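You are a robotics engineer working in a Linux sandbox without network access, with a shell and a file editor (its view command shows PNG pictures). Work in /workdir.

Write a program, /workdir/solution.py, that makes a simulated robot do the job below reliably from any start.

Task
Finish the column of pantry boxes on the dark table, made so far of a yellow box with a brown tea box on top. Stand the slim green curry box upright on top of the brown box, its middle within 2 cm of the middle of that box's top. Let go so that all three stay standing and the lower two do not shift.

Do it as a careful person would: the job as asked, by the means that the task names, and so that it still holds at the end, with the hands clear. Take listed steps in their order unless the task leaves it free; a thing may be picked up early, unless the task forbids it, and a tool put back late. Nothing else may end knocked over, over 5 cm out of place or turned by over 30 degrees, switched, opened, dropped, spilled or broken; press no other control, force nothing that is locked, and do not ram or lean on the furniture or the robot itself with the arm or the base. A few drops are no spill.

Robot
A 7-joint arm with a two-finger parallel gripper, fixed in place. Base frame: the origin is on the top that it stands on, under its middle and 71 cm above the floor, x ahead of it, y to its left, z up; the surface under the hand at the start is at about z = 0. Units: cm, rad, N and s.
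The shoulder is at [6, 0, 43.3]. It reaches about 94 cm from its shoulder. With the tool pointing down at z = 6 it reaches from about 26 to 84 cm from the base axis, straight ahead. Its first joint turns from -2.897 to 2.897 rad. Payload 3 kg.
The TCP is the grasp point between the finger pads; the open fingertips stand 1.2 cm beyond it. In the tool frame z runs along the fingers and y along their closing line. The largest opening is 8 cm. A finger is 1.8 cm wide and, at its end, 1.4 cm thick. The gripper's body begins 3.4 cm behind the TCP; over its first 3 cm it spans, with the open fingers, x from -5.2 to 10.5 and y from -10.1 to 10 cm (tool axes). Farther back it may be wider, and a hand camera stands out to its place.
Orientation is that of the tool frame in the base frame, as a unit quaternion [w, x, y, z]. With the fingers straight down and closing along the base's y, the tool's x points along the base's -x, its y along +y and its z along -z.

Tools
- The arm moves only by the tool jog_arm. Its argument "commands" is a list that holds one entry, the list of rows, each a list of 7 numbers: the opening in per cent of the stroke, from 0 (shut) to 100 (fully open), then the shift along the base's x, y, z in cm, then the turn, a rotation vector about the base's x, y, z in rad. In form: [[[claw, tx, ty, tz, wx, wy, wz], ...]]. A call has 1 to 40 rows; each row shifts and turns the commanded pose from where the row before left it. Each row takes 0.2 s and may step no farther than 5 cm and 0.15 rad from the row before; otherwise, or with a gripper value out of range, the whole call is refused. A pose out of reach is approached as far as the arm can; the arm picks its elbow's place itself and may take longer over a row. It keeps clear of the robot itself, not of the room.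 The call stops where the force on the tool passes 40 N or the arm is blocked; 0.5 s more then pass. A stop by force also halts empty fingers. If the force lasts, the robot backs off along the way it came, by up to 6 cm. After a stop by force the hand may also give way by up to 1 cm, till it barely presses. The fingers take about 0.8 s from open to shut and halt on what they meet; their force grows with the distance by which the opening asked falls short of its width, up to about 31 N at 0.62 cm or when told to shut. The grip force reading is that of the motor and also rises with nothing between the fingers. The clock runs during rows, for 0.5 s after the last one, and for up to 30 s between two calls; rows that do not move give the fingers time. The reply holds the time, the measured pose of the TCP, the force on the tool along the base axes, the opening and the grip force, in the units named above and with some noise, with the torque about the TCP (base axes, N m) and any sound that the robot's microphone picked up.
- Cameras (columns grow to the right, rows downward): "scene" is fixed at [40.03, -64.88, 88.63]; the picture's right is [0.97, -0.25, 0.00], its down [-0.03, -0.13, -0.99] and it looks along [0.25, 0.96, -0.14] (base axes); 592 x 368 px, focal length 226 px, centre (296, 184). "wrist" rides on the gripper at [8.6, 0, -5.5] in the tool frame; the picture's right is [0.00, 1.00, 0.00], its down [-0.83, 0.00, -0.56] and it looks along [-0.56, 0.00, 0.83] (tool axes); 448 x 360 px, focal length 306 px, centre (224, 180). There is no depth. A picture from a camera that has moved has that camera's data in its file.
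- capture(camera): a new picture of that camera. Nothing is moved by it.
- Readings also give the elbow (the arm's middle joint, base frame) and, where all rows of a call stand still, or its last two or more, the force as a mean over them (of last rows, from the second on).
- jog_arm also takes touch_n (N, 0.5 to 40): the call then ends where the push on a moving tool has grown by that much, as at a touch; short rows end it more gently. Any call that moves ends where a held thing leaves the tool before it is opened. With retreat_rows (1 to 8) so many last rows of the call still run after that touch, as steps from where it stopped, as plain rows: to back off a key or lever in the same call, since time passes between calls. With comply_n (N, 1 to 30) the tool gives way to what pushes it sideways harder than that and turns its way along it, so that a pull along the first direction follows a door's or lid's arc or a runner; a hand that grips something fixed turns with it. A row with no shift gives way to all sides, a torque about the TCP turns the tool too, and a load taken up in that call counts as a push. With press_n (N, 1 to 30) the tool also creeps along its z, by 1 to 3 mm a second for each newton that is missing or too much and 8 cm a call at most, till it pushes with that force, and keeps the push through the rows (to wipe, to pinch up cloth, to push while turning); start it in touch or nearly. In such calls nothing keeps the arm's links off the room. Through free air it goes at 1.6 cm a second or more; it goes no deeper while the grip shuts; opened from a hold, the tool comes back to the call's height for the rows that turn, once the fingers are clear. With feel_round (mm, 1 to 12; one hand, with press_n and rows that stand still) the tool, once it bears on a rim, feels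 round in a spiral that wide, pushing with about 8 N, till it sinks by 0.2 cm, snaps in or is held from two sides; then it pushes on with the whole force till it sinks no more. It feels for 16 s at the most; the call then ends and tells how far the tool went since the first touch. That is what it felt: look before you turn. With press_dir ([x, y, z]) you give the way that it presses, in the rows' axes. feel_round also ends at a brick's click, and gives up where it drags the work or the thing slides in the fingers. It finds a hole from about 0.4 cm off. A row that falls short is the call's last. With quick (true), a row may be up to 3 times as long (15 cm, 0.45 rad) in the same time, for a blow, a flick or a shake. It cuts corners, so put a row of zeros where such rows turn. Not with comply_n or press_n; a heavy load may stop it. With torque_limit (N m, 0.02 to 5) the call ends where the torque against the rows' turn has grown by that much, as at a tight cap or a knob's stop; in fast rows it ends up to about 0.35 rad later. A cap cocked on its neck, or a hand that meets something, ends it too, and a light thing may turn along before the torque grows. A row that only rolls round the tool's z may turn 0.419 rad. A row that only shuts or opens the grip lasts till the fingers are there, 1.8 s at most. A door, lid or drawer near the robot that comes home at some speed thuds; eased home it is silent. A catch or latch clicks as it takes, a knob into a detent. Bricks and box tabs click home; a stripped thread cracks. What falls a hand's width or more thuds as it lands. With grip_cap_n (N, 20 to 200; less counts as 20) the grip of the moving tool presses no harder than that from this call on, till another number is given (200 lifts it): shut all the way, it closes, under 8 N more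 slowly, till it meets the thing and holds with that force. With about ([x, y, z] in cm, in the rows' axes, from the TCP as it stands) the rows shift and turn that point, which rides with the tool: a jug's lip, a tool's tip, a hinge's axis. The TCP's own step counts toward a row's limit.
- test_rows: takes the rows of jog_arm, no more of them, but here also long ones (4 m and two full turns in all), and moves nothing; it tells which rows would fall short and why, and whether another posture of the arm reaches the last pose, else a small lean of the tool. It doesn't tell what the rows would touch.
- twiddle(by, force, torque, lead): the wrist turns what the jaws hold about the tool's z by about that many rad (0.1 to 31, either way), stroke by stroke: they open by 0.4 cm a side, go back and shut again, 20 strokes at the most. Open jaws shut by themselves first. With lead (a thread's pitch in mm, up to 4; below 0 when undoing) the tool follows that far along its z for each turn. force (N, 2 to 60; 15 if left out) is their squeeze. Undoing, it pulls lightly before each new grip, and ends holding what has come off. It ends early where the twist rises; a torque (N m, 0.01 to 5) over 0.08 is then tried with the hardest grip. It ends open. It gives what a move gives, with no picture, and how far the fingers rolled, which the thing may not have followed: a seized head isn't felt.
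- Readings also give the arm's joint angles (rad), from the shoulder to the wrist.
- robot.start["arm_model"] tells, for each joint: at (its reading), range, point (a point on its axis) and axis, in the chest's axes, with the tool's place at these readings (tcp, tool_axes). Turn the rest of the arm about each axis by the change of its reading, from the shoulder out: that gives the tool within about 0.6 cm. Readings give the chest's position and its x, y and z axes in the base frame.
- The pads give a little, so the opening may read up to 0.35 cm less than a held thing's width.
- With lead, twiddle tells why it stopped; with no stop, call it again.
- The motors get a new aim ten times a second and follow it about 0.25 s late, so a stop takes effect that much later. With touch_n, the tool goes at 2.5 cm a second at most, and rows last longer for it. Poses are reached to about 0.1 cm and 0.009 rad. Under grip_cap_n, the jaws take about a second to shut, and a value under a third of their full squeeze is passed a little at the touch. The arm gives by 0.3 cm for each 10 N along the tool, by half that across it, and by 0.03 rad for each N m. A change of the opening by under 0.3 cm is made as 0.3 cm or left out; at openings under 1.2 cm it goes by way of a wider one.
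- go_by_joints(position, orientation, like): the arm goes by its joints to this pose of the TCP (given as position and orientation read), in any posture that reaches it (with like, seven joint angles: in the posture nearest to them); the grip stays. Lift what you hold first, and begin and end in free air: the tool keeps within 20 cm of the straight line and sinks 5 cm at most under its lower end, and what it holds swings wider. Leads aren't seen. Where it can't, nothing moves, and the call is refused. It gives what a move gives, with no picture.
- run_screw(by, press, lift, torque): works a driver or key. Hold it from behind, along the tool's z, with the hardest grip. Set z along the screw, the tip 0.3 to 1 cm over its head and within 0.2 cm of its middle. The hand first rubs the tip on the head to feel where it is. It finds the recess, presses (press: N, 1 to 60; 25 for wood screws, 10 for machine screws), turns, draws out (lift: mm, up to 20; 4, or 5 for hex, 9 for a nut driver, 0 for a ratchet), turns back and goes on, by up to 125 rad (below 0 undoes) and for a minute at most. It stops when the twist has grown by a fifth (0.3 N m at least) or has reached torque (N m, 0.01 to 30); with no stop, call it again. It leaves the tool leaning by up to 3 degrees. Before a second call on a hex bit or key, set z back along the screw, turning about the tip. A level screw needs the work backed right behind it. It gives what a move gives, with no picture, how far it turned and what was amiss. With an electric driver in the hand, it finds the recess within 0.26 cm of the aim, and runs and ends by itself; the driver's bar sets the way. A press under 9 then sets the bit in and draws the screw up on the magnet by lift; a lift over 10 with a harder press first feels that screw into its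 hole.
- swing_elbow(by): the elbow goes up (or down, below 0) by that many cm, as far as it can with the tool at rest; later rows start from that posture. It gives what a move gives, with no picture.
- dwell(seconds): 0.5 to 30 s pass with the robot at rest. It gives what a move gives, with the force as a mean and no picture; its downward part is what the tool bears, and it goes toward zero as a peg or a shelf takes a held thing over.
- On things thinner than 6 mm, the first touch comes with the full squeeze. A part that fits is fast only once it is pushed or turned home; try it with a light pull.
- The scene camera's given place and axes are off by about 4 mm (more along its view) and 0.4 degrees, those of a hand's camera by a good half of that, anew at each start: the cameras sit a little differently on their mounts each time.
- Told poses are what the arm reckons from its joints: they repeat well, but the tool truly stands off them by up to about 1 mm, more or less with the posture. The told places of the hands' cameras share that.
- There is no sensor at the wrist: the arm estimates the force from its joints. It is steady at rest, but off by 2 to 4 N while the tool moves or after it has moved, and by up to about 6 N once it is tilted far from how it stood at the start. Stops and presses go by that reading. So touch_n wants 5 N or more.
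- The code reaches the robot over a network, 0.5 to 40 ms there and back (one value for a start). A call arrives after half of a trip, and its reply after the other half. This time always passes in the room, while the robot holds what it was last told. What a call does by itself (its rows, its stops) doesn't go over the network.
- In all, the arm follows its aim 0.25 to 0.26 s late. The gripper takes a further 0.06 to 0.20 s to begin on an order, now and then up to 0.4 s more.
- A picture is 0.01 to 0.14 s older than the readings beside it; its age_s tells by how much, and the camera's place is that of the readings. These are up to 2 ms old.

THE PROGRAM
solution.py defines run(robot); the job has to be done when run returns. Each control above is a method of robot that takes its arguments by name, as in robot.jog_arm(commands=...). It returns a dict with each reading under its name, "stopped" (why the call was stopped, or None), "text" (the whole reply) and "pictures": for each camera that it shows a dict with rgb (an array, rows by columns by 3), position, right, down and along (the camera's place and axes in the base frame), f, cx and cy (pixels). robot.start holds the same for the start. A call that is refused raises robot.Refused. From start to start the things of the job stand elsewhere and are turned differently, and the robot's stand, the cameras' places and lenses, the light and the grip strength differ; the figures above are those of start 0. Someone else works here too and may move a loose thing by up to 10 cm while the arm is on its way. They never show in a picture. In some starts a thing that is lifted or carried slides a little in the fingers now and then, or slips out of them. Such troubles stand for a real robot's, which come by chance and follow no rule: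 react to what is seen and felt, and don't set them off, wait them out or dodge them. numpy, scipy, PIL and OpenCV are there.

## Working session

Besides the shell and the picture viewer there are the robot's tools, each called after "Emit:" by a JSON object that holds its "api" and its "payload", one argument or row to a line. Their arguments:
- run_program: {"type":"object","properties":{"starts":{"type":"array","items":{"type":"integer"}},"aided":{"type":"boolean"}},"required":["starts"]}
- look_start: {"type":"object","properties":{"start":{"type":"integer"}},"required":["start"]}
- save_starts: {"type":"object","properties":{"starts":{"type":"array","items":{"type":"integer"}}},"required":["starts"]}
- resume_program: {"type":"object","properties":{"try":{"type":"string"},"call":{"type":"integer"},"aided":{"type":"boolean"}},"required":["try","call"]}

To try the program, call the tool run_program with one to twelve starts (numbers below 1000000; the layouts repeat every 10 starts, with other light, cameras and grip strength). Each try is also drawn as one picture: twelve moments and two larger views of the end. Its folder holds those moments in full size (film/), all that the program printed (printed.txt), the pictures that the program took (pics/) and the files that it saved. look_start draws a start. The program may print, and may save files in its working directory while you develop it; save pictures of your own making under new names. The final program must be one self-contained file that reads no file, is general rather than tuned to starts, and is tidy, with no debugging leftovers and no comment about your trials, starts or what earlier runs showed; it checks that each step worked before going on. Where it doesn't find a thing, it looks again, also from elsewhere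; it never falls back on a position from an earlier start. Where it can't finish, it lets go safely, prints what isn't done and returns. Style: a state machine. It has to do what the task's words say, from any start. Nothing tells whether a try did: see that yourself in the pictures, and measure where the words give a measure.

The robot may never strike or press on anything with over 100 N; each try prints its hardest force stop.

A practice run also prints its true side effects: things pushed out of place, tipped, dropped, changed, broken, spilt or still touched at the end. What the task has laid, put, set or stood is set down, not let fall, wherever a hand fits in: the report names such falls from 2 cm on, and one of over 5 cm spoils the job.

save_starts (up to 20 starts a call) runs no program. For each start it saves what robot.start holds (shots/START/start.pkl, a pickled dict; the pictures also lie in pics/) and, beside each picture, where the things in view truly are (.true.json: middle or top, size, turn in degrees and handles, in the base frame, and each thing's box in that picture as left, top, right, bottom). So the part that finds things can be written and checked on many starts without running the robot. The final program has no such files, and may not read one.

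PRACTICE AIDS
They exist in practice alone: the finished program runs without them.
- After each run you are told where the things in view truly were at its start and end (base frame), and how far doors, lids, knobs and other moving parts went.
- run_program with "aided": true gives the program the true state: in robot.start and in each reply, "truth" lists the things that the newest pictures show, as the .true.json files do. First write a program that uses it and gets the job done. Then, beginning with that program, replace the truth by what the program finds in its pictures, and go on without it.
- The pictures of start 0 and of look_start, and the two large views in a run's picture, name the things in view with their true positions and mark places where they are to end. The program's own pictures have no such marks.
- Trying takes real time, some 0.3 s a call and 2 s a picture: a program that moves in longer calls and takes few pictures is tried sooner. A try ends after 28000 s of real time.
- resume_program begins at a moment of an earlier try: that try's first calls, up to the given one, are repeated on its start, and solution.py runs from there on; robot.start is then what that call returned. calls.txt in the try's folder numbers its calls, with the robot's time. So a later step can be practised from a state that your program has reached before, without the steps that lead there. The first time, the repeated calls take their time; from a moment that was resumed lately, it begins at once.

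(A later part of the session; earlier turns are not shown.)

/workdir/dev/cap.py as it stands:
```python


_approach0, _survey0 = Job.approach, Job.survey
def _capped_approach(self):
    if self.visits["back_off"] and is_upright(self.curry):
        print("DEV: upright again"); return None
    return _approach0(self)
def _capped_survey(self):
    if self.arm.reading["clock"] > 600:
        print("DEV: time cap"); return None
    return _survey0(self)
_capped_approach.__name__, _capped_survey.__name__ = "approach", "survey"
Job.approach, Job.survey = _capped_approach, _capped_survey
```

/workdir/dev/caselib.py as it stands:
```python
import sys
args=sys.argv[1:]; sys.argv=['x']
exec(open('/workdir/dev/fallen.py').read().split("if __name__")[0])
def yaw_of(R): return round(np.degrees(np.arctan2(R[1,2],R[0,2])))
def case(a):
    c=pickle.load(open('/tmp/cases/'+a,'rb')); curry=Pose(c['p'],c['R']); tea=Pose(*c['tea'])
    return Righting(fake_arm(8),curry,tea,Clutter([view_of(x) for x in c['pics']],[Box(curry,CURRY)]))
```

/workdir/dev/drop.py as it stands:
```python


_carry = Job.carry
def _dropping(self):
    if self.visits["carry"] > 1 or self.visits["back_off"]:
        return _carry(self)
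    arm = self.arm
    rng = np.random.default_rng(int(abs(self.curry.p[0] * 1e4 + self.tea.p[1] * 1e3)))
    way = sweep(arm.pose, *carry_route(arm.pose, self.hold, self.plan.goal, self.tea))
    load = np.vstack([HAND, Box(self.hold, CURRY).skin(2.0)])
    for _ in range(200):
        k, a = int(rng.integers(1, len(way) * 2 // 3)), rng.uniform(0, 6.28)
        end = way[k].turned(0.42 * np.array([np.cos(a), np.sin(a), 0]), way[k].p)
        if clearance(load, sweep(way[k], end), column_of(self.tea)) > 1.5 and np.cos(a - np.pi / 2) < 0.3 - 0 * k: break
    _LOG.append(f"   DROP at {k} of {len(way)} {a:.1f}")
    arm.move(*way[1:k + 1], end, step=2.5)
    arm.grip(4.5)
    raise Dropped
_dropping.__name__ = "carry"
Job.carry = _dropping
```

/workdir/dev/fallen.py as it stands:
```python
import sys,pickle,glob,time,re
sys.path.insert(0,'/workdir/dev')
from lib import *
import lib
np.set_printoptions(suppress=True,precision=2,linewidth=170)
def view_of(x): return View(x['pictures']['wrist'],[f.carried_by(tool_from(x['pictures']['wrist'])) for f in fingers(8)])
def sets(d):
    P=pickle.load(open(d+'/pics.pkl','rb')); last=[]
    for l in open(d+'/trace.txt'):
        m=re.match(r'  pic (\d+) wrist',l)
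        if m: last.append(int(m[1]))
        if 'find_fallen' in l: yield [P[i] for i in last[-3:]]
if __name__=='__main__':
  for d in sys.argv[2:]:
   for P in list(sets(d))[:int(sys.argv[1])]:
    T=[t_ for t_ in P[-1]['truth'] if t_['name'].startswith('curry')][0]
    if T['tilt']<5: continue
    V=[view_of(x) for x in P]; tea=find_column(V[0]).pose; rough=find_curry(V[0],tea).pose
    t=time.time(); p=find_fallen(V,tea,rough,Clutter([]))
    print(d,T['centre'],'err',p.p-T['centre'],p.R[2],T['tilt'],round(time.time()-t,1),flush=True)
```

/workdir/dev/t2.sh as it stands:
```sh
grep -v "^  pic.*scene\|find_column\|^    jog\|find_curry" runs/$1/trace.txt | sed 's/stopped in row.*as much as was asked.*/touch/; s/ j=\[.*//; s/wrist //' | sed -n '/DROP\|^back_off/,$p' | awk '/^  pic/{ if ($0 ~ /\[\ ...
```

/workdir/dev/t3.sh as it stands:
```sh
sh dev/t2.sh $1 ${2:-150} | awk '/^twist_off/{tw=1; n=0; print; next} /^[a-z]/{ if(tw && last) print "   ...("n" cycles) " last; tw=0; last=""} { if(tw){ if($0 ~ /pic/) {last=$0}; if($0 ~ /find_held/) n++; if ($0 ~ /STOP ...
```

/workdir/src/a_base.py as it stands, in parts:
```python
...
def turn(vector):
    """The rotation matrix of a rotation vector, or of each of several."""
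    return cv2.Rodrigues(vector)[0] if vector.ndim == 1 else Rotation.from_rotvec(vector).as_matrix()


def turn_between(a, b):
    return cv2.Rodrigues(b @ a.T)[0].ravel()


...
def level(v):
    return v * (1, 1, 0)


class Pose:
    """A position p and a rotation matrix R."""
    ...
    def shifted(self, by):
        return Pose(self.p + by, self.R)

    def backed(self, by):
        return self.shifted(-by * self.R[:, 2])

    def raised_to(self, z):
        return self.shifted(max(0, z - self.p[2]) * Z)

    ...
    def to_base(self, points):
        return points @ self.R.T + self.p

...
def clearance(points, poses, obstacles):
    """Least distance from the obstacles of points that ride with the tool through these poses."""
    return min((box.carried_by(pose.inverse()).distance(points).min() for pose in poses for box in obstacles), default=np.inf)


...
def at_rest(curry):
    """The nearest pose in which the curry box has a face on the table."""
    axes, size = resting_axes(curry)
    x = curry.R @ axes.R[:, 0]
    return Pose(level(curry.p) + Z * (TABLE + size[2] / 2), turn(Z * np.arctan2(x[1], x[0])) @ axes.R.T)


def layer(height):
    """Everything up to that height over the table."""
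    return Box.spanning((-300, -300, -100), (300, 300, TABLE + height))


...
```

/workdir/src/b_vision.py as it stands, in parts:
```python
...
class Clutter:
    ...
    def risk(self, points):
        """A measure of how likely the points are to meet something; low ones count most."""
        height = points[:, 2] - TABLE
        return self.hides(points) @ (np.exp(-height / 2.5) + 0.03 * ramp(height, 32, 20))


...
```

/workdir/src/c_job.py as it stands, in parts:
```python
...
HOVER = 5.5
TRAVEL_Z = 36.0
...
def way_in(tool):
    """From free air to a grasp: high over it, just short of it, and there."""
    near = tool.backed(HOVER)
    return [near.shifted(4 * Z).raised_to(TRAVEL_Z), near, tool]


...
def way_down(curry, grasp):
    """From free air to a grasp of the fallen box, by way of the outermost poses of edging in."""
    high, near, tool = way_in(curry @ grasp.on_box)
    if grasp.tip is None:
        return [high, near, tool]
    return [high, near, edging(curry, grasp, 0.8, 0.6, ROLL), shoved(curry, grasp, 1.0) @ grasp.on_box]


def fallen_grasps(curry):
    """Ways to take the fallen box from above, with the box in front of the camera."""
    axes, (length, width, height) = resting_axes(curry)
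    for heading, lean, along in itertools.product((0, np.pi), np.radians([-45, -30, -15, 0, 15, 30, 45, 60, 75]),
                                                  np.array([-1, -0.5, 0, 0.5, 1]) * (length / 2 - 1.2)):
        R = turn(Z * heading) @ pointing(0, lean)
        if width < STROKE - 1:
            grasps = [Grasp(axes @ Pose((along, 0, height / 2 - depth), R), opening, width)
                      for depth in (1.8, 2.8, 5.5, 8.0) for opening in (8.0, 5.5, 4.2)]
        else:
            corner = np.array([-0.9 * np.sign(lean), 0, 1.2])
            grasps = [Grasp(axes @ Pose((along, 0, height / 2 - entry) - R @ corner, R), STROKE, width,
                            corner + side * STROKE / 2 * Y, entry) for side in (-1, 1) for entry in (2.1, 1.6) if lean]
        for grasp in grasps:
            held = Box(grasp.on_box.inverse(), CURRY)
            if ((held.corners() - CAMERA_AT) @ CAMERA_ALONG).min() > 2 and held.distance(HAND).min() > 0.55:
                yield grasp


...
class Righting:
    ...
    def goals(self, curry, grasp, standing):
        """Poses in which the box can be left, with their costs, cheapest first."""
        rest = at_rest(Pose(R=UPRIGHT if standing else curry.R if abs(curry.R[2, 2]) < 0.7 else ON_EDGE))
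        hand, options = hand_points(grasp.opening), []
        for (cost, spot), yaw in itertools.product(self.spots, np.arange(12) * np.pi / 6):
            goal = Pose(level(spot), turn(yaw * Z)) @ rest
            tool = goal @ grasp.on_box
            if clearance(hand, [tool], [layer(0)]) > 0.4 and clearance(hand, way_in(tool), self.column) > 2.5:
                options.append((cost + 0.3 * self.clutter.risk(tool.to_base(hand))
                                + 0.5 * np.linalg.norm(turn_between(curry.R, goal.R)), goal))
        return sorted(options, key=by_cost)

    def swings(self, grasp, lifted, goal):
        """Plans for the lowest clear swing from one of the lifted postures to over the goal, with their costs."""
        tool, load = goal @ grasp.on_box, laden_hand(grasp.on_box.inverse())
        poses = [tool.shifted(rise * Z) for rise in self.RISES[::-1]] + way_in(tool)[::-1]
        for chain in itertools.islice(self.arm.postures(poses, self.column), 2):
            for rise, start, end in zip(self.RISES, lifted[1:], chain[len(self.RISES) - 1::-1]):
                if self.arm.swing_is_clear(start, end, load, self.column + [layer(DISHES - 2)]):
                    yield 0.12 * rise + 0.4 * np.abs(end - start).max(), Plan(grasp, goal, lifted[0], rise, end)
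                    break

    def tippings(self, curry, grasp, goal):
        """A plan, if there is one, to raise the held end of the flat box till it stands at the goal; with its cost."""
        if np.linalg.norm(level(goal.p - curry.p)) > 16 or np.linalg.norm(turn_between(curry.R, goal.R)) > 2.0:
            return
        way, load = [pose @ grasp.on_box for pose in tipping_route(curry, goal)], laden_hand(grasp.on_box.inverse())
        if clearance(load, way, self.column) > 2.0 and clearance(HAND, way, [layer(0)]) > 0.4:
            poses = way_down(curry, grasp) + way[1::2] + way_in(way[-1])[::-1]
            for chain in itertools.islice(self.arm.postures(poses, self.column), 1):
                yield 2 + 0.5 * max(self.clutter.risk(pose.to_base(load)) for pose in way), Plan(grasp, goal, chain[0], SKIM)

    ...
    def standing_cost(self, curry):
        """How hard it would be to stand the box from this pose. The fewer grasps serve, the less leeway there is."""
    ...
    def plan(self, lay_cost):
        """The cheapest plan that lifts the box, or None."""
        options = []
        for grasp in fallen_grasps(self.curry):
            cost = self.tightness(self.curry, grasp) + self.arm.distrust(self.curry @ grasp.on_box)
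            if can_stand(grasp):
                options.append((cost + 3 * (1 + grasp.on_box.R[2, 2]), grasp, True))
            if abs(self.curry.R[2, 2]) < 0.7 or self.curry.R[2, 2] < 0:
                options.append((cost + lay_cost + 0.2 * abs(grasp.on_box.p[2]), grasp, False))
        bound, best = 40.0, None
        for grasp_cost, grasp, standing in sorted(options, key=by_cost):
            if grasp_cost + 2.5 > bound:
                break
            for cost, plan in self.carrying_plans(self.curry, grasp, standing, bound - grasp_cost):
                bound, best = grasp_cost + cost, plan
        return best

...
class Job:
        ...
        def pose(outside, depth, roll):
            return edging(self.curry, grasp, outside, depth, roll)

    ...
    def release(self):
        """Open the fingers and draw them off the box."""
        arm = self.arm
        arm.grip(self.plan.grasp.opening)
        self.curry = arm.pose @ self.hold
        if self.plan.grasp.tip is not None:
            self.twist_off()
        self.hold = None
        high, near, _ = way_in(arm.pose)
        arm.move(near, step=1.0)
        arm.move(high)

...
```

```bash
cd /workdir; python - <<'E'
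p='/workdir/src/c_job.py'; s=open(p).read()
def rep(a,b):
    global s
    assert s.count(a)==1,a
    s=s.replace(a,b)
rep('''        if np.linalg.norm(level(goal.p - curry.p)) > 16 or np.linalg.norm(turn_between(curry.R, goal.R)) > 2.0:
            return
''','')
rep('''            tool = goal @ grasp.on_box
            if clearance(hand, [tool], [layer(0)]) > 0.4 and clearance(hand, way_in(tool), self.column) > 2.5:
                options.append((cost + 0.3 * self.clutter.risk(tool.to_base(hand))
                                + 0.5 * np.linalg.norm(turn_between(curry.R, goal.R)), goal))
''','''            tool, angle = goal @ grasp.on_box, np.linalg.norm(turn_between(curry.R, goal.R))
            if standing and grasp.tip is not None and (angle > 2.0 or np.linalg.norm(level(spot - curry.p)) > 16):
                continue
            if clearance(hand, [tool], [layer(0)]) > 0.4 and clearance(hand, way_in(tool), self.column) > 2.5:
                options.append((cost + 0.3 * self.clutter.risk(tool.to_base(hand)) + 0.5 * angle, goal))
''')
rep("0.2 * abs(grasp.on_box.p[2])","0.15 * grasp.on_box.p[2] ** 2")
rep("2 + 0.5 * max(self.clutter.risk(pose.to_base(load))","2 + 0.3 * max(self.clutter.risk(pose.to_base(load))")
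open(p,'w').write(s)
E
cat > /tmp/w3.py <<'E'
exec(open('/workdir/dev/caselib.py').read())
import cProfile,pstats
r=case(args[0]); pr=cProfile.Profile(); pr.enable(); p=r.plan(7); pr.disable()
pstats.Stats(pr).sort_stats('cumtime').print_stats(22)
print(len(r.standing_costs))
for k,v in sorted(r.standing_costs.items(),key=lambda kv:kv[1])[:30]: print(k[0],k[1],round(np.degrees(np.arctan2(k[4],k[3]))),round(v,1))
E
time OMP_NUM_THREADS=1 python /tmp/w3.py 073_start130:3 | cut -c1-130 | grep -v '^$'
```

```text
         13245208 function calls (13194175 primitive calls) in 63.539 seconds
   Ordered by: cumulative time
   List reduced from 199 to 22 due to restriction <22>
   ncalls  tottime  percall  cumtime  percall filename:lineno(function)
        1    0.005    0.005   63.539   63.539 <string>:264(plan)
   106/50    0.028    0.000   61.241    1.225 <string>:240(carrying_plans)
      384    0.063    0.000   54.219    0.141 <string>:254(standing_cost)
 1030/990    0.004    0.000   32.134    0.032 {built-in method builtins.next}
       86    0.001    0.000   20.929    0.243 <string>:260(<genexpr>)
    48824    0.298    0.000   20.900    0.000 {built-in method builtins.min}
     2400    0.184    0.000   19.826    0.008 <string>:185(tightness)
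     1971    0.153    0.000   19.549    0.010 <string>:279(postures)
    15747    0.095    0.000   19.521    0.001 <string>:126(clearance)
   145623    0.695    0.000   19.195    0.000 <string>:128(<genexpr>)
      800    0.059    0.000   16.611    0.021 <string>:232(tippings)
     6899    2.934    0.000   15.931    0.002 <string>:260(posture)
   172369   12.506    0.000   15.566    0.000 <string>:121(distance)
      960    0.035    0.000   13.483    0.014 <string>:203(lifting)
147070/96141    0.288    0.000   11.099    0.000 {built-in method builtins.sorted}
      295    0.007    0.000   10.828    0.037 <string>:259(<genexpr>)
       66    0.236    0.004    8.280    0.125 <string>:209(goals)
     4051    0.057    0.000    5.340    0.001 <string>:93(way_down)
     4919    0.285    0.000    4.955    0.001 <string>:104(risk)
    11431    0.829    0.000    4.812    0.000 <string>:101(fallen_grasps)
    39088    3.220    0.000    4.570    0.000 <string>:252(forward)
70
26.0 72.0 -180 1.6
18.0 64.0 29 1.8
24.0 66.0 -180 1.9
22.0 76.0 -151 2.0
20.0 70.0 -180 2.3
12.0 62.0 61 2.8
24.0 66.0 151 3.2
14.0 68.0 -151 3.4
18.0 64.0 151 3.4
20.0 70.0 -151 3.7
26.0 72.0 -151 4.1
12.0 62.0 90 4.1
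18.0 64.0 119 4.7
22.0 76.0 -61 6.3
20.0 70.0 0 6.7
12.0 62.0 151 8.5
18.0 64.0 61 inf
24.0 66.0 0 inf
24.0 66.0 29 inf
24.0 66.0 61 inf
12.0 62.0 -29 inf
20.0 70.0 29 inf
20.0 70.0 -29 inf
24.0 66.0 90 inf
20.0 70.0 -61 inf
24.0 66.0 119 inf
20.0 70.0 61 inf
20.0 70.0 -90 inf
26.0 72.0 0 inf
20.0 70.0 90 inf
real	1m4.471s
user	1m3.574s
sys	0m0.118s
```

```bash
cd /workdir; python - <<'E'
p='/workdir/src/c_job.py'; s=open(p).read()
def rep(a,b):
    global s
    assert s.count(a)==1,a
    s=s.replace(a,b)
rep("poses = way_down(curry, grasp) + way[1::2] + way_in(way[-1])[::-1]","poses = way_down(curry, grasp) + way[1::2] + way_out(way[-1], grasp)")
rep('''def fallen_grasps(''','''def way_out(tool, grasp):
    """From a box that has been let go to free air."""
    near = tool.backed(HOVER) if grasp.tip is None else tool.shifted(4 * Z)
    return [near, near.shifted(4 * Z).raised_to(TRAVEL_Z)]


def fallen_grasps(''')
rep('''        high, near, _ = way_in(arm.pose)
''','''        near, high = way_out(arm.pose, self.plan.grasp)
''')
rep("clearance(hand, way_in(tool), self.column) > 2.5","clearance(hand, [tool, *way_out(tool, grasp)], self.column) > 2.5")
rep("for rise in self.RISES[::-1]] + way_in(tool)[::-1]","for rise in self.RISES[::-1]] + [tool, *way_out(tool, grasp)]")
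open(p,'w').write(s)
E
cat > /tmp/w4.py <<'E'
exec(open('/workdir/dev/caselib.py').read())
r=case(args[0]); exec(args[1] if len(args)>1 else '')
rest=at_rest(r.curry); y0=yaw_of(rest.R)
for c,spot in r.spots:
    row=[]
    for yaw in range(0,360,30):
        v=r.standing_cost(Pose(level(spot),turn(np.radians(yaw-y0)*Z))@Pose(level(0*rest.p)+rest.p[2]*Z,rest.R)); row.append(f'{v:5.1f}' if v<99 else '    .')
    print(spot[:2],''.join(row),flush=True)
E
export OMP_NUM_THREADS=1; (python /tmp/w4.py 073_start130:3 > /tmp/a.txt &  python /tmp/w4.py 073_start130:3 'r.arm.margin=0.5' > /tmp/b.txt; wait); cat /tmp/a.txt; echo; cat /tmp/b.txt
```

```text
[18. 64.]     .  2.7    .    .  2.8  2.0  1.1    .    .    .    .    .
[24. 66.]     .    .    .    .    .  2.0 -0.3    .    .    .    .    .
[12. 62.]     . -0.5  2.7  4.3  6.4  7.2  6.2    .    .    .    .    .
[20. 70.]   6.0    .    .    .    .    .  0.6  2.1    .    .    .    .
[14. 68.]  -0.8    .    .    .    .  8.7  6.2  3.6    .    .    .    .
[26. 72.]     .    .    .    .    .    . -0.4  2.0  6.1    .    . 10.1
[22. 76.]     .    .    .    .    .    .    . -0.2  2.6  6.3    .  2.6

[18. 64.]     .  2.7    .    .  2.8  2.0  1.0    .    .    .    .    .
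[24. 66.]   8.2    .    .    .    .  2.0 -0.3    .    .    .    .    .
[12. 62.]     . -0.5  2.7  4.3  6.4  7.2  6.2    .    .    .    .    .
[20. 70.]   6.0    .    .    .    .    .  0.6  1.4    .    .    .    .
[14. 68.]  -0.8    .    .    .    .  8.7  6.2  3.6 14.9    .    .    .
[26. 72.]     .    .    .    .    .    . -0.4  0.7  2.7    .    .  5.7
[22. 76.]     .    .    .    .    .    .    . -0.2  2.6  6.3  2.3  2.6
```

```bash
cd /workdir; cat src/[abc]_*.py dev/trace.py dev/drop.py dev/cap.py > solution.py; python -c "import ast;ast.parse(open('solution.py').read())"; export OMP_NUM_THREADS=1; python dev/replan.py 074_start160:1 072_start153:0 | cut -c1-200
```

```text
074_start160:1 [16.0, 66.0, 1.4] 90 err [ 0.02 -0.01  0.  ] top [0.85 0.53 0.  ] front [ 0.  0. -1.]
    STAND [22. 66.  8.] grasp [-0.   -0.69  6.24] [-0.    0.97 -0.26] cam 1.0 rise 0.3 [ 1.27  0.77  0.03  1.07  0.16  1.49 -2.43] None 3s
072_start153:0 [25.6, 57.3, 7.8] 25 err [-0.07  0.05  0.08] top [ 0.05 -0.42  0.9 ] front [-0.07  0.9   0.43]
    STAND [28. 66.  8.] grasp [-2.8  0.   0. ] [ 0.97 -0.   -0.26] cam 1.0 rise 24.0 [ 1.73  0.26 -0.05  2.19 -1.47  1.32 -0.26] [ 1.64  0.66 -0.11  1.67 -1.34  1.34 -0.84] 1s
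```

Emit:
{"api": "run_program", "payload": {
  "starts": [130,160,137,139,140,207,211,216,218,220,221,222],
  "aided": true
}}

```text
start 130: the program ran to its end; ended at 124 s after 73 calls; force stops 0; side effects: none; picture: runs/075_start130/film.png
truly, at the start (base frame, cm): curry roux box middle [12.0, 65.2, 8.0], turned 180.0 degrees; roasted tea box middle [25.0, 50.0, 21.0], turned 180.0 degrees; rice cooker start key middle [-18.6, 45.2, 16.8], slid to -0.0 (shut 0.0, open 0.2); rice cooker cancel key middle [-18.6, 34.8, 16.8], slid to -0.0 (shut 0.0, open 0.2)
truly, at the end (base frame, cm): curry roux box middle [22.1, 74.1, 8.0], turned -30.0 degrees; roasted tea box middle [25.3, 49.5, 21.0], turned -179.0 degrees; barley tea box middle [25.0, 50.0, 7.5], turned -180.0 degrees
truly, parts that move: rice cooker start key slides from 0 (shut) to 2 (open) mm: -0 at the start, -0 to -0 on the way, -0 at the end; rice cooker cancel key slides from 0 (shut) to 2 (open) mm: -0 at the start, -0 to -0 on the way, -0 at the end; dumpling press leaf turns from 0 (shut) to 180 (open) degrees: -0 at the start, -0 to -0 on the way, -0 at the end
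The curry box slipped out of the fingers.
DEV: upright again

start 160: the program ran to its end; ended at 616 s after 321 calls; force stops 0; side effects: curry was dropped, not set down; picture: runs/075_start160/film.png
truly, at the start (base frame, cm): curry roux box middle [12.0, 65.2, 8.0], turned 180.0 degrees; roasted tea box middle [25.0, 50.0, 21.0], turned 180.0 degrees
truly, at the end (base frame, cm): curry roux box middle [20.9, 70.1, 8.0], turned 89.0 degrees; roasted tea box middle [25.0, 50.0, 21.0], turned 180.0 degrees; barley tea box middle [25.0, 50.0, 7.5], turned 180.0 degrees; folded dumpling skin middle [2.5, 65.0, 0.4], turned 90.0 degrees; hot water unlock key middle [-21.2, 70.8, 24.3], slid to -0.0 (shut 0.0, open 0.2); hot water key middle [-21.2, 75.2, 24.3], slid to -0.0 (shut 0.0, open 0.2)
truly, parts that move: dumpling press leaf turns from 0 (shut) to 180 (open) degrees: -0 at the start, -0 to -0 on the way, -0 at the end; rice cooker start key slides from 0 (shut) to 2 (open) mm: -0 at the start, -0 to -0 on the way, -0 at the end; rice cooker cancel key slides from 0 (shut) to 2 (open) mm: -0 at the start, -0 to -0 on the way, -0 at the end; rice cooker lid turns from 0 (shut) to 88 (open) degrees: -0 at the start, -0 to -0 on the way, -0 at the end; hot water pot lid turns from 0 (shut) to 85 (open) degrees: -0 at the start, -0 to -0 on the way, -0 at the end; hot water unlock key slides from 0 (shut) to 2 (open) mm: -0 at the start, -0 to -0 on the way, -0 at the end; hot water key slides from 0 (shut) to 2 (open) mm: -0 at the start, -0 to -0 on the way, -0 at the end
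The curry box slipped out of the fingers.
The curry box slipped out of the fingers.
The curry box is not where it was seen before.
DEV: time cap

start 137: the program ran to its end; ended at 340 s after 182 calls; force stops 0; side effects: none; picture: runs/075_start137/film.png
truly, at the start (base frame, cm): curry roux box middle [25.5, 61.5, 8.0], turned 180.0 degrees; roasted tea box middle [25.0, 50.0, 21.0], turned 180.0 degrees
truly, at the end (base frame, cm): curry roux box middle [10.0, 66.1, 8.0], turned -90.0 degrees; roasted tea box middle [25.0, 50.0, 21.0], turned 180.0 degrees; barley tea box middle [25.0, 50.0, 7.5], turned 180.0 degrees
truly, parts that move: dumpling press leaf turns from 0 (shut) to 180 (open) degrees: -0 at the start, -0 to -0 on the way, -0 at the end; rice cooker start key slides from 0 (shut) to 2 (open) mm: -0 at the start, -0 to -0 on the way, -0 at the end; rice cooker cancel key slides from 0 (shut) to 2 (open) mm: -0 at the start, -0 to -0 on the way, -0 at the end
The curry box slipped out of the fingers.
DEV: upright again

start 139: the program ran to its end; ended at 48 s after 33 calls; force stops 0; side effects: none; picture: runs/075_start139/film.png
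truly, at the start (base frame, cm): curry roux box middle [31.1, 68.0, 8.0], turned 180.0 degrees; roasted tea box middle [30.0, 50.0, 21.0], turned 180.0 degrees
truly, at the end (base frame, cm): curry roux box middle [31.1, 67.4, 8.0], turned 180.0 degrees; roasted tea box middle [30.0, 50.0, 21.0], turned 180.0 degrees; barley tea box middle [30.0, 50.0, 7.5], turned 180.0 degrees
truly, parts that move: dumpling press leaf turns from 0 (shut) to 180 (open) degrees: -0 at the start, -0 to -0 on the way, -0 at the end
The curry box slipped out of the fingers.
DEV: upright again

start 140: the program ran to its end; ended at 382 s after 210 calls; force stops 0; side effects: none; picture: runs/075_start140/film.png
truly, at the start (base frame, cm): curry roux box middle [12.0, 65.2, 8.0], turned 180.0 degrees; roasted tea box middle [25.0, 50.0, 21.0], turned 180.0 degrees
truly, at the end (base frame, cm): curry roux box middle [10.5, 66.1, 8.0], turned -91.0 degrees; roasted tea box middle [25.0, 50.0, 21.0], turned 180.0 degrees; barley tea box middle [25.0, 50.0, 7.5], turned 180.0 degrees
truly, parts that move: dumpling press leaf turns from 0 (shut) to 180 (open) degrees: -0 at the start, -0 to -0 on the way, -0 at the end; rice cooker start key slides from 0 (shut) to 2 (open) mm: -0 at the start, -0 to -0 on the way, -0 at the end; rice cooker cancel key slides from 0 (shut) to 2 (open) mm: -0 at the start, -0 to -0 on the way, -0 at the end
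The curry box has slid in the fingers.
The curry box slipped out of the fingers.
DEV: upright again

start 207: the program ran to its end; ended at 107 s after 67 calls; force stops 0; side effects: none; picture: runs/075_start207/film.png
truly, at the start (base frame, cm): curry roux box middle [25.5, 61.5, 8.0], turned 180.0 degrees; roasted tea box middle [25.0, 50.0, 21.0], turned 180.0 degrees
truly, at the end (base frame, cm): curry roux box middle [27.6, 61.6, 8.0], turned -180.0 degrees; roasted tea box middle [25.0, 50.0, 21.0], turned 180.0 degrees; barley tea box middle [25.0, 50.0, 7.5], turned 180.0 degrees
truly, parts that move: dumpling press leaf turns from 0 (shut) to 180 (open) degrees: -0 at the start, -0 to -0 on the way, -0 at the end
The curry box has slid in the fingers.
The curry box slipped out of the fingers.
DEV: upright again

start 211: the program ran to its end; ended at 139 s after 91 calls; force stops 0; side effects: none; picture: runs/075_start211/film.png
truly, at the start (base frame, cm): curry roux box middle [21.9, 56.7, 8.0], turned 180.0 degrees; roasted tea box middle [30.0, 50.0, 21.0], turned 180.0 degrees
truly, at the end (base frame, cm): curry roux box middle [20.8, 57.1, 8.0], turned -179.0 degrees; roasted tea box middle [30.0, 50.0, 21.0], turned 180.0 degrees; barley tea box middle [30.0, 50.0, 7.5], turned 180.0 degrees
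truly, parts that move: dumpling press leaf turns from 0 (shut) to 180 (open) degrees: -0 at the start, -0 to -0 on the way, -0 at the end; rice cooker start key slides from 0 (shut) to 2 (open) mm: -0 at the start, -0 to -0 on the way, -0 at the end
The curry box has slid in the fingers.
The curry box has slid in the fingers.
The curry box slipped out of the fingers.
DEV: upright again

start 216: the program ran to its end; ended at 50 s after 34 calls; force stops 0; side effects: curry was dropped, not set down; picture: runs/075_start216/film.png
truly, at the start (base frame, cm): curry roux box middle [18.8, 60.9, 8.0], turned 180.0 degrees; roasted tea box middle [30.0, 50.0, 21.0], turned 180.0 degrees
truly, at the end (base frame, cm): curry roux box middle [25.3, 61.8, 8.0], turned -179.0 degrees; roasted tea box middle [30.0, 50.0, 21.0], turned 180.0 degrees; barley tea box middle [30.0, 50.0, 7.5], turned 180.0 degrees
truly, parts that move: hot water unlock key slides from 0 (shut) to 2 (open) mm: -0 at the start, -0 to -0 on the way, -0 at the end; hot water key slides from 0 (shut) to 2 (open) mm: -0 at the start, -0 to -0 on the way, -0 at the end; rice cooker start key slides from 0 (shut) to 2 (open) mm: -0 at the start, -0 to -0 on the way, -0 at the end; dumpling press leaf turns from 0 (shut) to 180 (open) degrees: -0 at the start, -0 to -0 on the way, -0 at the end; rice cooker cancel key slides from 0 (shut) to 2 (open) mm: -0 at the start, -0 to -0 on the way, -0 at the end
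The curry box slipped out of the fingers.
DEV: upright again

start 218: the program ran to its end; ended at 94 s after 64 calls; force stops 0; side effects: curry tipped; curry on the floor; picture: runs/075_start218/film.png
truly, at the start (base frame, cm): curry roux box middle [21.8, 68.7, 8.0], turned 180.0 degrees; roasted tea box middle [30.0, 50.0, 21.0], turned 180.0 degrees
truly, at the end (base frame, cm): roasted tea box middle [30.1, 48.1, 21.0], turned 166.0 degrees; casserole lid middle [37.0, -12.0, 9.8], turned 180.0 degrees
truly, parts that move: dumpling press leaf turns from 0 (shut) to 180 (open) degrees: -0 at the start, -0 to -0 on the way, -0 at the end; hot water unlock key slides from 0 (shut) to 2 (open) mm: -0 at the start, -0 to -0 on the way, -0 at the end; hot water key slides from 0 (shut) to 2 (open) mm: -0 at the start, -0 to -0 on the way, -0 at the end
The curry box slipped out of the fingers.
Not done: the curry box is not standing on the column, because the curry box cannot be found.

start 220: the program ran to its end; ended at 47 s after 33 calls; force stops 0; side effects: curry was dropped, not set down; picture: runs/075_start220/film.png
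truly, at the start (base frame, cm): curry roux box middle [12.0, 65.2, 8.0], turned 180.0 degrees; roasted tea box middle [25.0, 50.0, 21.0], turned 180.0 degrees
truly, at the end (base frame, cm): curry roux box middle [17.0, 66.0, 8.0], turned -180.0 degrees; roasted tea box middle [25.0, 50.0, 21.0], turned 180.0 degrees; barley tea box middle [25.0, 50.0, 7.5], turned 180.0 degrees
truly, parts that move: dumpling press leaf turns from 0 (shut) to 180 (open) degrees: -0 at the start, -0 to -0 on the way, -0 at the end; rice cooker start key slides from 0 (shut) to 2 (open) mm: -0 at the start, -0 to -0 on the way, -0 at the end; rice cooker cancel key slides from 0 (shut) to 2 (open) mm: -0 at the start, -0 to -0 on the way, -0 at the end
The curry box slipped out of the fingers.
DEV: upright again

start 221: the program ran to its end; ended at 57 s after 34 calls; force stops 0; side effects: curry was dropped, not set down; picture: runs/075_start221/film.png
truly, at the start (base frame, cm): curry roux box middle [21.9, 56.7, 8.0], turned 180.0 degrees; roasted tea box middle [30.0, 50.0, 21.0], turned 180.0 degrees
truly, at the end (base frame, cm): curry roux box middle [26.9, 55.4, 8.0], turned -178.0 degrees; roasted tea box middle [30.1, 49.9, 21.0], turned -179.0 degrees; barley tea box middle [30.0, 50.0, 7.5], turned -180.0 degrees
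truly, parts that move: dumpling press leaf turns from 0 (shut) to 180 (open) degrees: -0 at the start, -0 to -0 on the way, -0 at the end; rice cooker start key slides from 0 (shut) to 2 (open) mm: -0 at the start, -0 to -0 on the way, -0 at the end
The curry box slipped out of the fingers.
Not done: the curry box is not standing on the column, because the hand cannot get at it.

start 222: the program ran to its end; ended at 87 s after 59 calls; force stops 0; side effects: curry tipped; curry on the floor; curry was dropped, not set down; picture: runs/075_start222/film.png
truly, at the start (base frame, cm): curry roux box middle [26.1, 74.9, 8.0], turned 180.0 degrees; roasted tea box middle [30.0, 50.0, 21.0], turned 180.0 degrees
truly, at the end (base frame, cm): curry roux box middle [56.1, 51.7, -69.6], turned 154.0 degrees; roasted tea box middle [30.0, 50.0, 21.0], turned 180.0 degrees; casserole lid middle [37.0, -12.0, 9.8], turned 180.0 degrees
truly, parts that move: dumpling press leaf turns from 0 (shut) to 180 (open) degrees: -0 at the start, -0 to -0 on the way, -0 at the end; hot water key slides from 0 (shut) to 2 (open) mm: -0 at the start, -0 to -0 on the way, -0 at the end; hot water unlock key slides from 0 (shut) to 2 (open) mm: -0 at the start, -0 to -0 on the way, -0 at the end; hot water pot lid turns from 0 (shut) to 85 (open) degrees: -0 at the start, -0 to -0 on the way, -0 at the end
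The curry box slipped out of the fingers.
Not done: the curry box is not standing on the column, because the curry box cannot be found.
```

```bash
cd /workdir; for s in 160 137 140; do echo "=== $s"; sh dev/t3.sh 075_start$s 130 | grep -v "find_held\|^ pic.*tilt90'" ; done | head -120
```

```text
=== 160
 DROP at 5 of 23 3.6
back_off t=30.2 tcp=[11.98 65.35 25.5 ] gap=4.5
survey t=33.0 tcp=[11.99 65.34 36.01] gap=7.99
 find_fallen [26.36 59.97 4. ] top[ 0.98 -0.18 0. ] front[ 0.18 0.98 -0. ]
approach t=47.9 tcp=[32.88 57.37 49.03] gap=7.99
 PLAN (([-1.2, 0. , -6.8]), ([ 0.71, -0. , 0.71]), None, 'goal', ([16., 64., 4.]), ([0.94, 0.34, 0. ]), ([-0.34, 0.94, 0. ]), 9.0,
take t=88.2 tcp=[19.88 61.14 5.29] gap=7.99
turn_over t=91.5 tcp=[19.97 61.56 8.21] gap=2.81
survey t=105.6 tcp=[ 6.18 60.8 36.01] gap=7.99
 find_fallen [15.74 63.86 4. ] top[0.95 0.32 0. ] front[-0.32 0.95 -0. ]
approach t=123.4 tcp=[22.64 62.39 48.98] gap=7.99
 PLAN (([-2.2, 0. , 6.8]), ([ 0.87, 0. , -0.5 ]), None, 'goal', ([16., 64., 8.]), ([0., 0., 1.]), ([0.5 , 0.87, 0. ]), 16.0, ([ 1.
take t=146.2 tcp=[22.36 66.25 6.28] gap=7.99
turn_over t=149.8 tcp=[22.11 66.58 9.31] gap=2.81
back_off t=156.7 tcp=[14.65 64.66 29.46] gap=0.0
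survey t=159.7 tcp=[14.84 64.66 36.03] gap=7.99
 find_fallen [ 9.27 57.86 1.4 ] top[-0.77 -0.64 0. ] front[0. 0. 1.]
approach t=177.9 tcp=[16.42 56.96 49.01] gap=7.99
 PLAN (([ 0. , 0.69, -0.56]), ([ 0. , -0.97, -0.26]), ([-0.9, -4. , 1.2]), 'goal', ([18. , 70. , 1.4]), ([-0.77, -0.64, 0. ]), ([0
edge_in t=216.5 tcp=[ 8.76 57.49 7.38] gap=7.99
take t=244.7 tcp=[10.32 57.76 2.14] gap=7.99
turn_over t=248.4 tcp=[ 9.89 57.9 5.05] gap=7.99
twist_off t=266.4 tcp=[18.54 70.44 2.16] gap=7.99
   ...(9 cycles)  pic 43 ['[17.9, 70.1, 1.4] yaw129.0 tilt90']
survey t=311.9 tcp=[16.61 68.66 36.01] gap=7.99
 find_fallen [17.9 70.05 1.4 ] top[-0.78 -0.63 -0. ] front[-0. 0. 1.]
approach t=326.6 tcp=[24.91 68.47 49.01] gap=7.99
 PLAN (([0. , 0.78, 7.01]), ([ 0. , -0.71, -0.71]), ([-0.9, -4. , 1.2]), 'goal', ([16., 64., 8.]), ([0., 0., 1.]), ([0.87, 0.5 , 0
survey t=346.4 tcp=[ 9.46 63.35 36.12] gap=7.99
 find_fallen [22.32 63.07 1.4 ] top[-0.78 -0.62 0. ] front[ 0. -0. 1.]
approach t=363.6 tcp=[29.08 60.94 49. ] gap=7.99
 PLAN (([-0. , 0.69, -2.84]), ([-0. , -0.97, 0.26]), ([-0.9, 4. , 1.2]), 'goal', ([22. , 66. , 1.4]), ([-0.99, -0.15, 0. ]), ([0.,
edge_in t=380.1 tcp=[25.64 65.62 7.46] gap=7.99
take t=408.4 tcp=[24.99 63.93 2.03] gap=7.99
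turn_over t=411.8 tcp=[24.88 64.3 5.01] gap=7.99
 pic 61 ['[22.0, 66.0, 2.9] yaw99.0 tilt89']
twist_off t=425.6 tcp=[24.69 66.41 2.11] gap=7.99
   ...(9 cycles)  pic 70 ['[20.9, 65.8, 1.4] yaw98.0 tilt90']
survey t=471.9 tcp=[27.43 66.59 35.98] gap=7.99
 find_fallen [20.91 65.83 1.4 ] top[-0.99 -0.13 0. ] front[0. 0. 1.]
approach t=490.9 tcp=[27.79 63.85 49.01] gap=7.99
 PLAN (([0. , 0.79, 6.62]), ([ 0. , -0.87, -0.5 ]), ([-0.9, -4. , 1.2]), 'goal', ([18., 70., 8.]), ([0., 0., 1.]), ([ 1., -0., 0.]
edge_in t=507.7 tcp=[11.79 64.55 6.87] gap=7.99
take t=539.3 tcp=[14.7 64.13 2.06] gap=7.99
tip_up t=540.4 tcp=[14.71 64.13 2.04] gap=7.99
 pic 80 ['[20.2, 67.0, 6.2] yaw96.0 tilt57']
 pic 81 ['[19.2, 68.6, 8.6] yaw92.0 tilt24']
 pic 82 ['[18.6, 69.9, 8.5] yaw91.0 tilt2']
 pic 83 ['[18.6, 69.9, 8.5] yaw91.0 tilt1']
 pic 84 ['[18.6, 70.2, 8.0] yaw90.0 tilt1']
twist_off t=555.9 tcp=[19.23 70.13 14.49] gap=7.99
=== 137
 DROP at 12 of 20 5.3
back_off t=35.8 tcp=[28.45 58.19 40.26] gap=4.49
survey t=38.3 tcp=[28.43 58.18 46.23] gap=8.0
 find_fallen [27.58 69.93 1.4 ] top[-0.33 0.95 0. ] front[ 0. 0. -1.]
approach t=57.5 tcp=[34.03 67.37 48.97] gap=8.0
 PLAN (([ 0. , -0.69, -3.96]), ([ 0. , 0.97, -0.26]), ([-0.9, -4. , 1.2]), 'goal', ([22. , 74. , 1.4]), ([-0.95, -0.33, 0. ]), ([ 
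edge_in t=85.2 tcp=[28.3 67.33 7.46] gap=8.0
take t=114.0 tcp=[27.81 66.14 2.05] gap=8.0
turn_over t=117.9 tcp=[27.93 66.49 4.99] gap=8.0
twist_off t=133.1 tcp=[25.72 75.38 2.08] gap=8.0
   ...(11 cycles)  pic 25 ['[21.1, 73.6, 1.4] yaw-70.0 tilt90']
survey t=187.9 tcp=[22.69 74.16 36.01] gap=8.0
 find_fallen [21.07 73.6 1.4 ] top[-0.94 -0.34 0. ] front[-0. 0. -1.]
approach t=200.5 tcp=[16.26 56.96 48.98] gap=8.0
 PLAN (([ 0. , -0.69, 6.24]), ([ 0. , 0.97, -0.26]), ([-0.9, -4. , 1.2]), 'goal', ([10., 66., 8.]), ([0., 0., 1.]), ([-1., 0., 0.]
edge_in t=218.2 tcp=[13.87 70.98 7.4 ] gap=8.0
take t=246.8 tcp=[15.51 70.64 1.99] gap=8.0
tip_up t=247.9 tcp=[15.5 70.62 1.99] gap=8.0
 pic 37 ['[17.1, 70.6, 5.8] yaw-75.0 tilt57']
 pic 38 ['[12.7, 67.9, 8.3] yaw-84.0 tilt24']
 pic 39 ['[9.8, 66.1, 8.1] yaw-90.0 tilt0']
 pic 41 ['[9.8, 66.1, 8.0] yaw-90.0 tilt0']
twist_off t=264.4 tcp=[10.29 66.13 14.51] gap=8.0
   ...(12 cycles)  pic 50 ['[10.0, 66.1, 8.0] yaw-90.0 tilt0']
survey t=324.1 tcp=[10.23 66.05 35.98] gap=8.0
 find_fallen [ 9.95 66.05 8. ] top[-0. -0. 1.] front[-1. -0.01 -0. ]
=== 140
 DROP at 7 of 23 5.9
 STOP [12.47 64.85 26.69] F=[-0.5, 1.3, -0.3] stopped in row 6: the held thing left the tool; the commanded pose is now the measur
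back_off t=77.1 tcp=[12.48 64.84 26.65] gap=4.52
survey t=80.0 tcp=[12.54 64.84 36.04] gap=8.0
 find_fallen [24.09 70.57 1.4 ] top[ 1. 0.02 -0. ] front[-0. 0. -1.]
approach t=95.8 tcp=[30.62 68.45 49.02] gap=8.0
 PLAN (([ 0. , -0.69, -0.56]), ([ 0. , 0.97, -0.26]), ([-0.9, -4. , 1.2]), 'goal', ([22. , 66. , 1.4]), ([-0.88, 0.48, 0. ]), ([ 0
edge_in t=129.1 tcp=[24.78 70.41 7.31] gap=8.0
take t=158.7 tcp=[23.38 71.41 2.05] gap=8.0
turn_over t=162.0 tcp=[23.32 71.75 4.76] gap=8.0
twist_off t=178.7 tcp=[22.41 65.85 2.04] gap=8.0
   ...(10 cycles)  pic 35 ['[21.7, 66.2, 1.4] yaw-119.0 tilt90']
survey t=230.1 tcp=[19.79 67.39 36.03] gap=8.0
 find_fallen [21.72 66.25 1.4 ] top[-0.88 0.48 -0. ] front[ 0. -0. -1.]
approach t=245.9 tcp=[28.26 64.27 48.98] gap=8.0
 PLAN (([ 0. , -0.69, 6.24]), ([ 0. , 0.97, -0.26]), ([-0.9, -4. , 1.2]), 'goal', ([10., 66., 8.]), ([0., 0., 1.]), ([-1., 0., 0.]
edge_in t=261.1 tcp=[14.94 69.92 7.36] gap=8.0
take t=289.7 tcp=[15.98 68.29 1.97] gap=8.0
tip_up t=290.8 tcp=[15.99 68.28 1.97] gap=8.0
 pic 46 ['[17.1, 65.7, 6.5] yaw-106.0 tilt55']
 pic 47 ['[13.3, 65.9, 8.5] yaw-97.0 tilt25']
 pic 48 ['[10.1, 66.0, 8.3] yaw-90.0 tilt1']
 pic 49 ['[10.2, 66.0, 8.3] yaw-90.0 tilt1']
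 pic 50 ['[10.2, 66.1, 8.0] yaw-90.0 tilt1']
twist_off t=306.7 tcp=[10.69 66.12 14.24] gap=8.0
   ...(12 cycles)  pic 60 ['[10.5, 66.1, 8.0] yaw-91.0 tilt0']
survey t=363.9 tcp=[10.65 66.14 35.97] gap=8.0
 find_fallen [10.57 66.11 8. ] top[ 0. -0. 1.] front[-1. -0.01 0. ]
```

```bash
cd /workdir; for s in 218 221 222; do echo "=== $s"; grep -v "^  pic.*scene" runs/075_start$s/trace.txt | sed -n '/^take/,$p' | sed 's/ j=\[.*//; s/wrist //' | tr -s ' ' | cut -c1-150 | head -32; done
```

```text
=== 218
take t=21.1 tcp=[22.05 68.76 13.25] gap=8.0
 pic 4 ['[21.8, 68.7, 8.0] yaw180.0 tilt0']
 find_held [ 0.05 -0.15 5.03] rot[180. -0. -0.] c0.93 e0.52 v0.54
lift t=22.8 tcp=[22.05 68.74 13.23] gap=2.78
 pic 5 ['[21.6, 69.1, 11.0] yaw180.0 tilt0']
 find_held [ 0.07 -0.17 5.02] rot[180. -0. -0.] c0.93 e0.52 v0.53
 DROP at 12 of 23 4.1
back_off t=31.2 tcp=[24.37 63.45 37.52] gap=4.51
survey t=33.7 tcp=[24.35 63.42 43.53] gap=8.0
 find_curry None
 pic 7 []
 find_column [30.14 48.15 21. ] rot[ 0. 0. -14.] c0.72 e0.73 v1.00
 find_curry None
 pic 8 []
 find_column [30.2 48.1 21. ] rot[ 0. 0. -14.] c0.73 e0.66 v0.92
 find_curry None
 pic 9 ['[78.7, 78.2, -69.6] yaw154.0 tilt90']
 find_column [-24.47 94.67 21. ] rot[ 0. 0. 78.] c0.00 e0.02 v0.00
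 find_curry [46.42 64.38 1.4 ] rot[-90. -6. 6.] c0.29 e0.21 v0.74
 pic 10 ['[78.7, 78.2, -69.6] yaw154.0 tilt90']
 find_column [30.42 47.98 21. ] rot[ 0. 0. -15.] c0.19 e0.76 v1.00
 find_curry None
 pic 11 []
 find_column [28.28 50.39 21. ] rot[0. 0. 2.] c-0.08 e0.07 v0.03
 find_curry None
 pic 12 ['[78.7, 78.2, -69.6] yaw154.0 tilt90']
 find_column [30.23 48.18 21. ] rot[ 0. 0. -14.] c0.82 e0.72 v1.00
 find_curry None
 pic 13 []
 find_column [30.33 48.33 21. ] rot[ 0. 0. 170.] c0.37 e0.22 v0.24
 find_curry None
 pic 14 ['[78.7, 78.2, -69.6] yaw154.0 tilt90']
=== 221
take t=19.8 tcp=[20.91 56.77 13.26] gap=8.0
 pic 4 ['[21.9, 56.7, 8.0] yaw180.0 tilt0']
 find_held [ 0.84 -0.12 5.57] rot[-180. 0. -0.] c0.95 e0.58 v0.73
lift t=21.3 tcp=[20.91 56.76 13.26] gap=2.8
 pic 5 ['[21.6, 57.0, 11.0] yaw180.0 tilt0']
 find_held [ 0.83 -0.1 5.61] rot[-180. 0. -0.] c0.94 e0.58 v0.73
 DROP at 13 of 22 4.5
back_off t=29.9 tcp=[20.13 57.37 41.25] gap=4.48
survey t=32.3 tcp=[20.13 57.35 47.21] gap=8.0
 find_curry [25.64 59.68 4. ] rot[ 59. -75. 59.] c0.32 e0.64 v0.19
 pic 7 ['[26.9, 55.4, 8.0] yaw-178.0 tilt0']
 find_column [30.08 50.02 21. ] rot[ 0. 0. -0.] c0.79 e0.78 v1.00
 find_curry [26.96 55.49 8. ] rot[0. 0. 2.] c0.91 e0.81 v1.00
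inspect t=36.8 tcp=[34.8 53.41 56.45] gap=8.0
 pic 8 ['[26.9, 55.4, 8.0] yaw-178.0 tilt0']
 pic 9 ['[26.9, 55.4, 8.0] yaw-178.0 tilt0']
 find_fallen [27.75 54.69 8.42] top[-0.09 0.09 0.99] front[-0.01 1. -0.1 ]
approach t=48.9 tcp=[33.21 52.46 49.03] gap=8.0
 PLAN None
push t=48.9 tcp=[33.21 52.46 49.03] gap=8.0
 PUSH None
let_go t=48.9 tcp=[33.21 52.46 49.03] gap=8.0
=== 222
take t=21.4 tcp=[26.02 74.8 13.24] gap=8.01
 pic 4 ['[26.1, 74.8, 8.0] yaw-180.0 tilt0']
 find_held [-0.07 0.07 5.4 ] rot[-180. -0. 0.] c0.93 e0.53 v0.59
lift t=23.3 tcp=[26. 74.85 13.26] gap=2.78
 pic 5 ['[26.0, 75.3, 11.0] yaw-180.0 tilt0']
 find_held [-0.06 0.06 5.38] rot[-180. -0. 0.] c0.93 e0.53 v0.59
 DROP at 8 of 25 3.7
 STOP [26.35 71.87 30.13] F=[-1.5, 0.3, -2.9] arm can: row 13 (row 13: the arm is stretched; short by 0.1 cm and 0.07 rad)
joints allow a turn about the tool's z of: [4.014, -1.92]
chest position
back_off t=30.5 tcp=[26.37 71.86 30.13] gap=4.5
 STOP [26.34 71.67 32.09] F=[-2.3, -1.1, -0.4] ed as far as the arm can: row 1 (row 1: the arm is stretched; short by 1.1 cm and 0.0 rad)
joints allow a turn about the tool's z of: [4.014, -1.745]

survey t=32.5 tcp=[26.34 71.67 32.09] gap=7.98
 find_curry [54.51 62.55 1.4 ] rot[-64. 77. -77.] c0.31 e0.38 v1.00
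 pic 7 ['[56.1, 51.7, -69.6] yaw154.0 tilt90']
 find_column [30.04 49.85 21. ] rot[0. 0. 0.] c0.70 e0.77 v1.00
 find_curry [53.91 64.43 1.4 ] rot[-90. -4. 4.] c0.31 e0.24 v0.96
 pic 8 ['[56.1, 51.7, -69.6] yaw154.0 tilt90']
 find_column [29.89 50.12 21. ] rot[ 0. 0. -2.] c0.72 e0.70 v1.00
 find_curry None
 pic 9 ['[56.1, 51.7, -69.6] yaw154.0 tilt90']
 find_column [29.83 50.11 21. ] rot[ 0. 0. -0.] c0.23 e0.71 v1.00
 find_curry None
 pic 10 ['[56.1, 51.7, -69.6] yaw154.0 tilt90']
 find_column [29.94 50.08 21. ] rot[0. 0. 0.] c0.75 e0.08 v0.12
 find_curry None
 pic 11 ['[56.1, 51.7, -69.6] yaw154.0 tilt90']
 find_column [30. 49.89 21. ] rot[0. 0. 1.] c0.73 e0.73 v1.00
 find_curry [55.41 53.64 1.4 ] rot[-69. 69. -69.] c0.26 e0.37 v1.00
 pic 12 ['[56.1, 51.7, -69.6] yaw154.0 tilt90']
```

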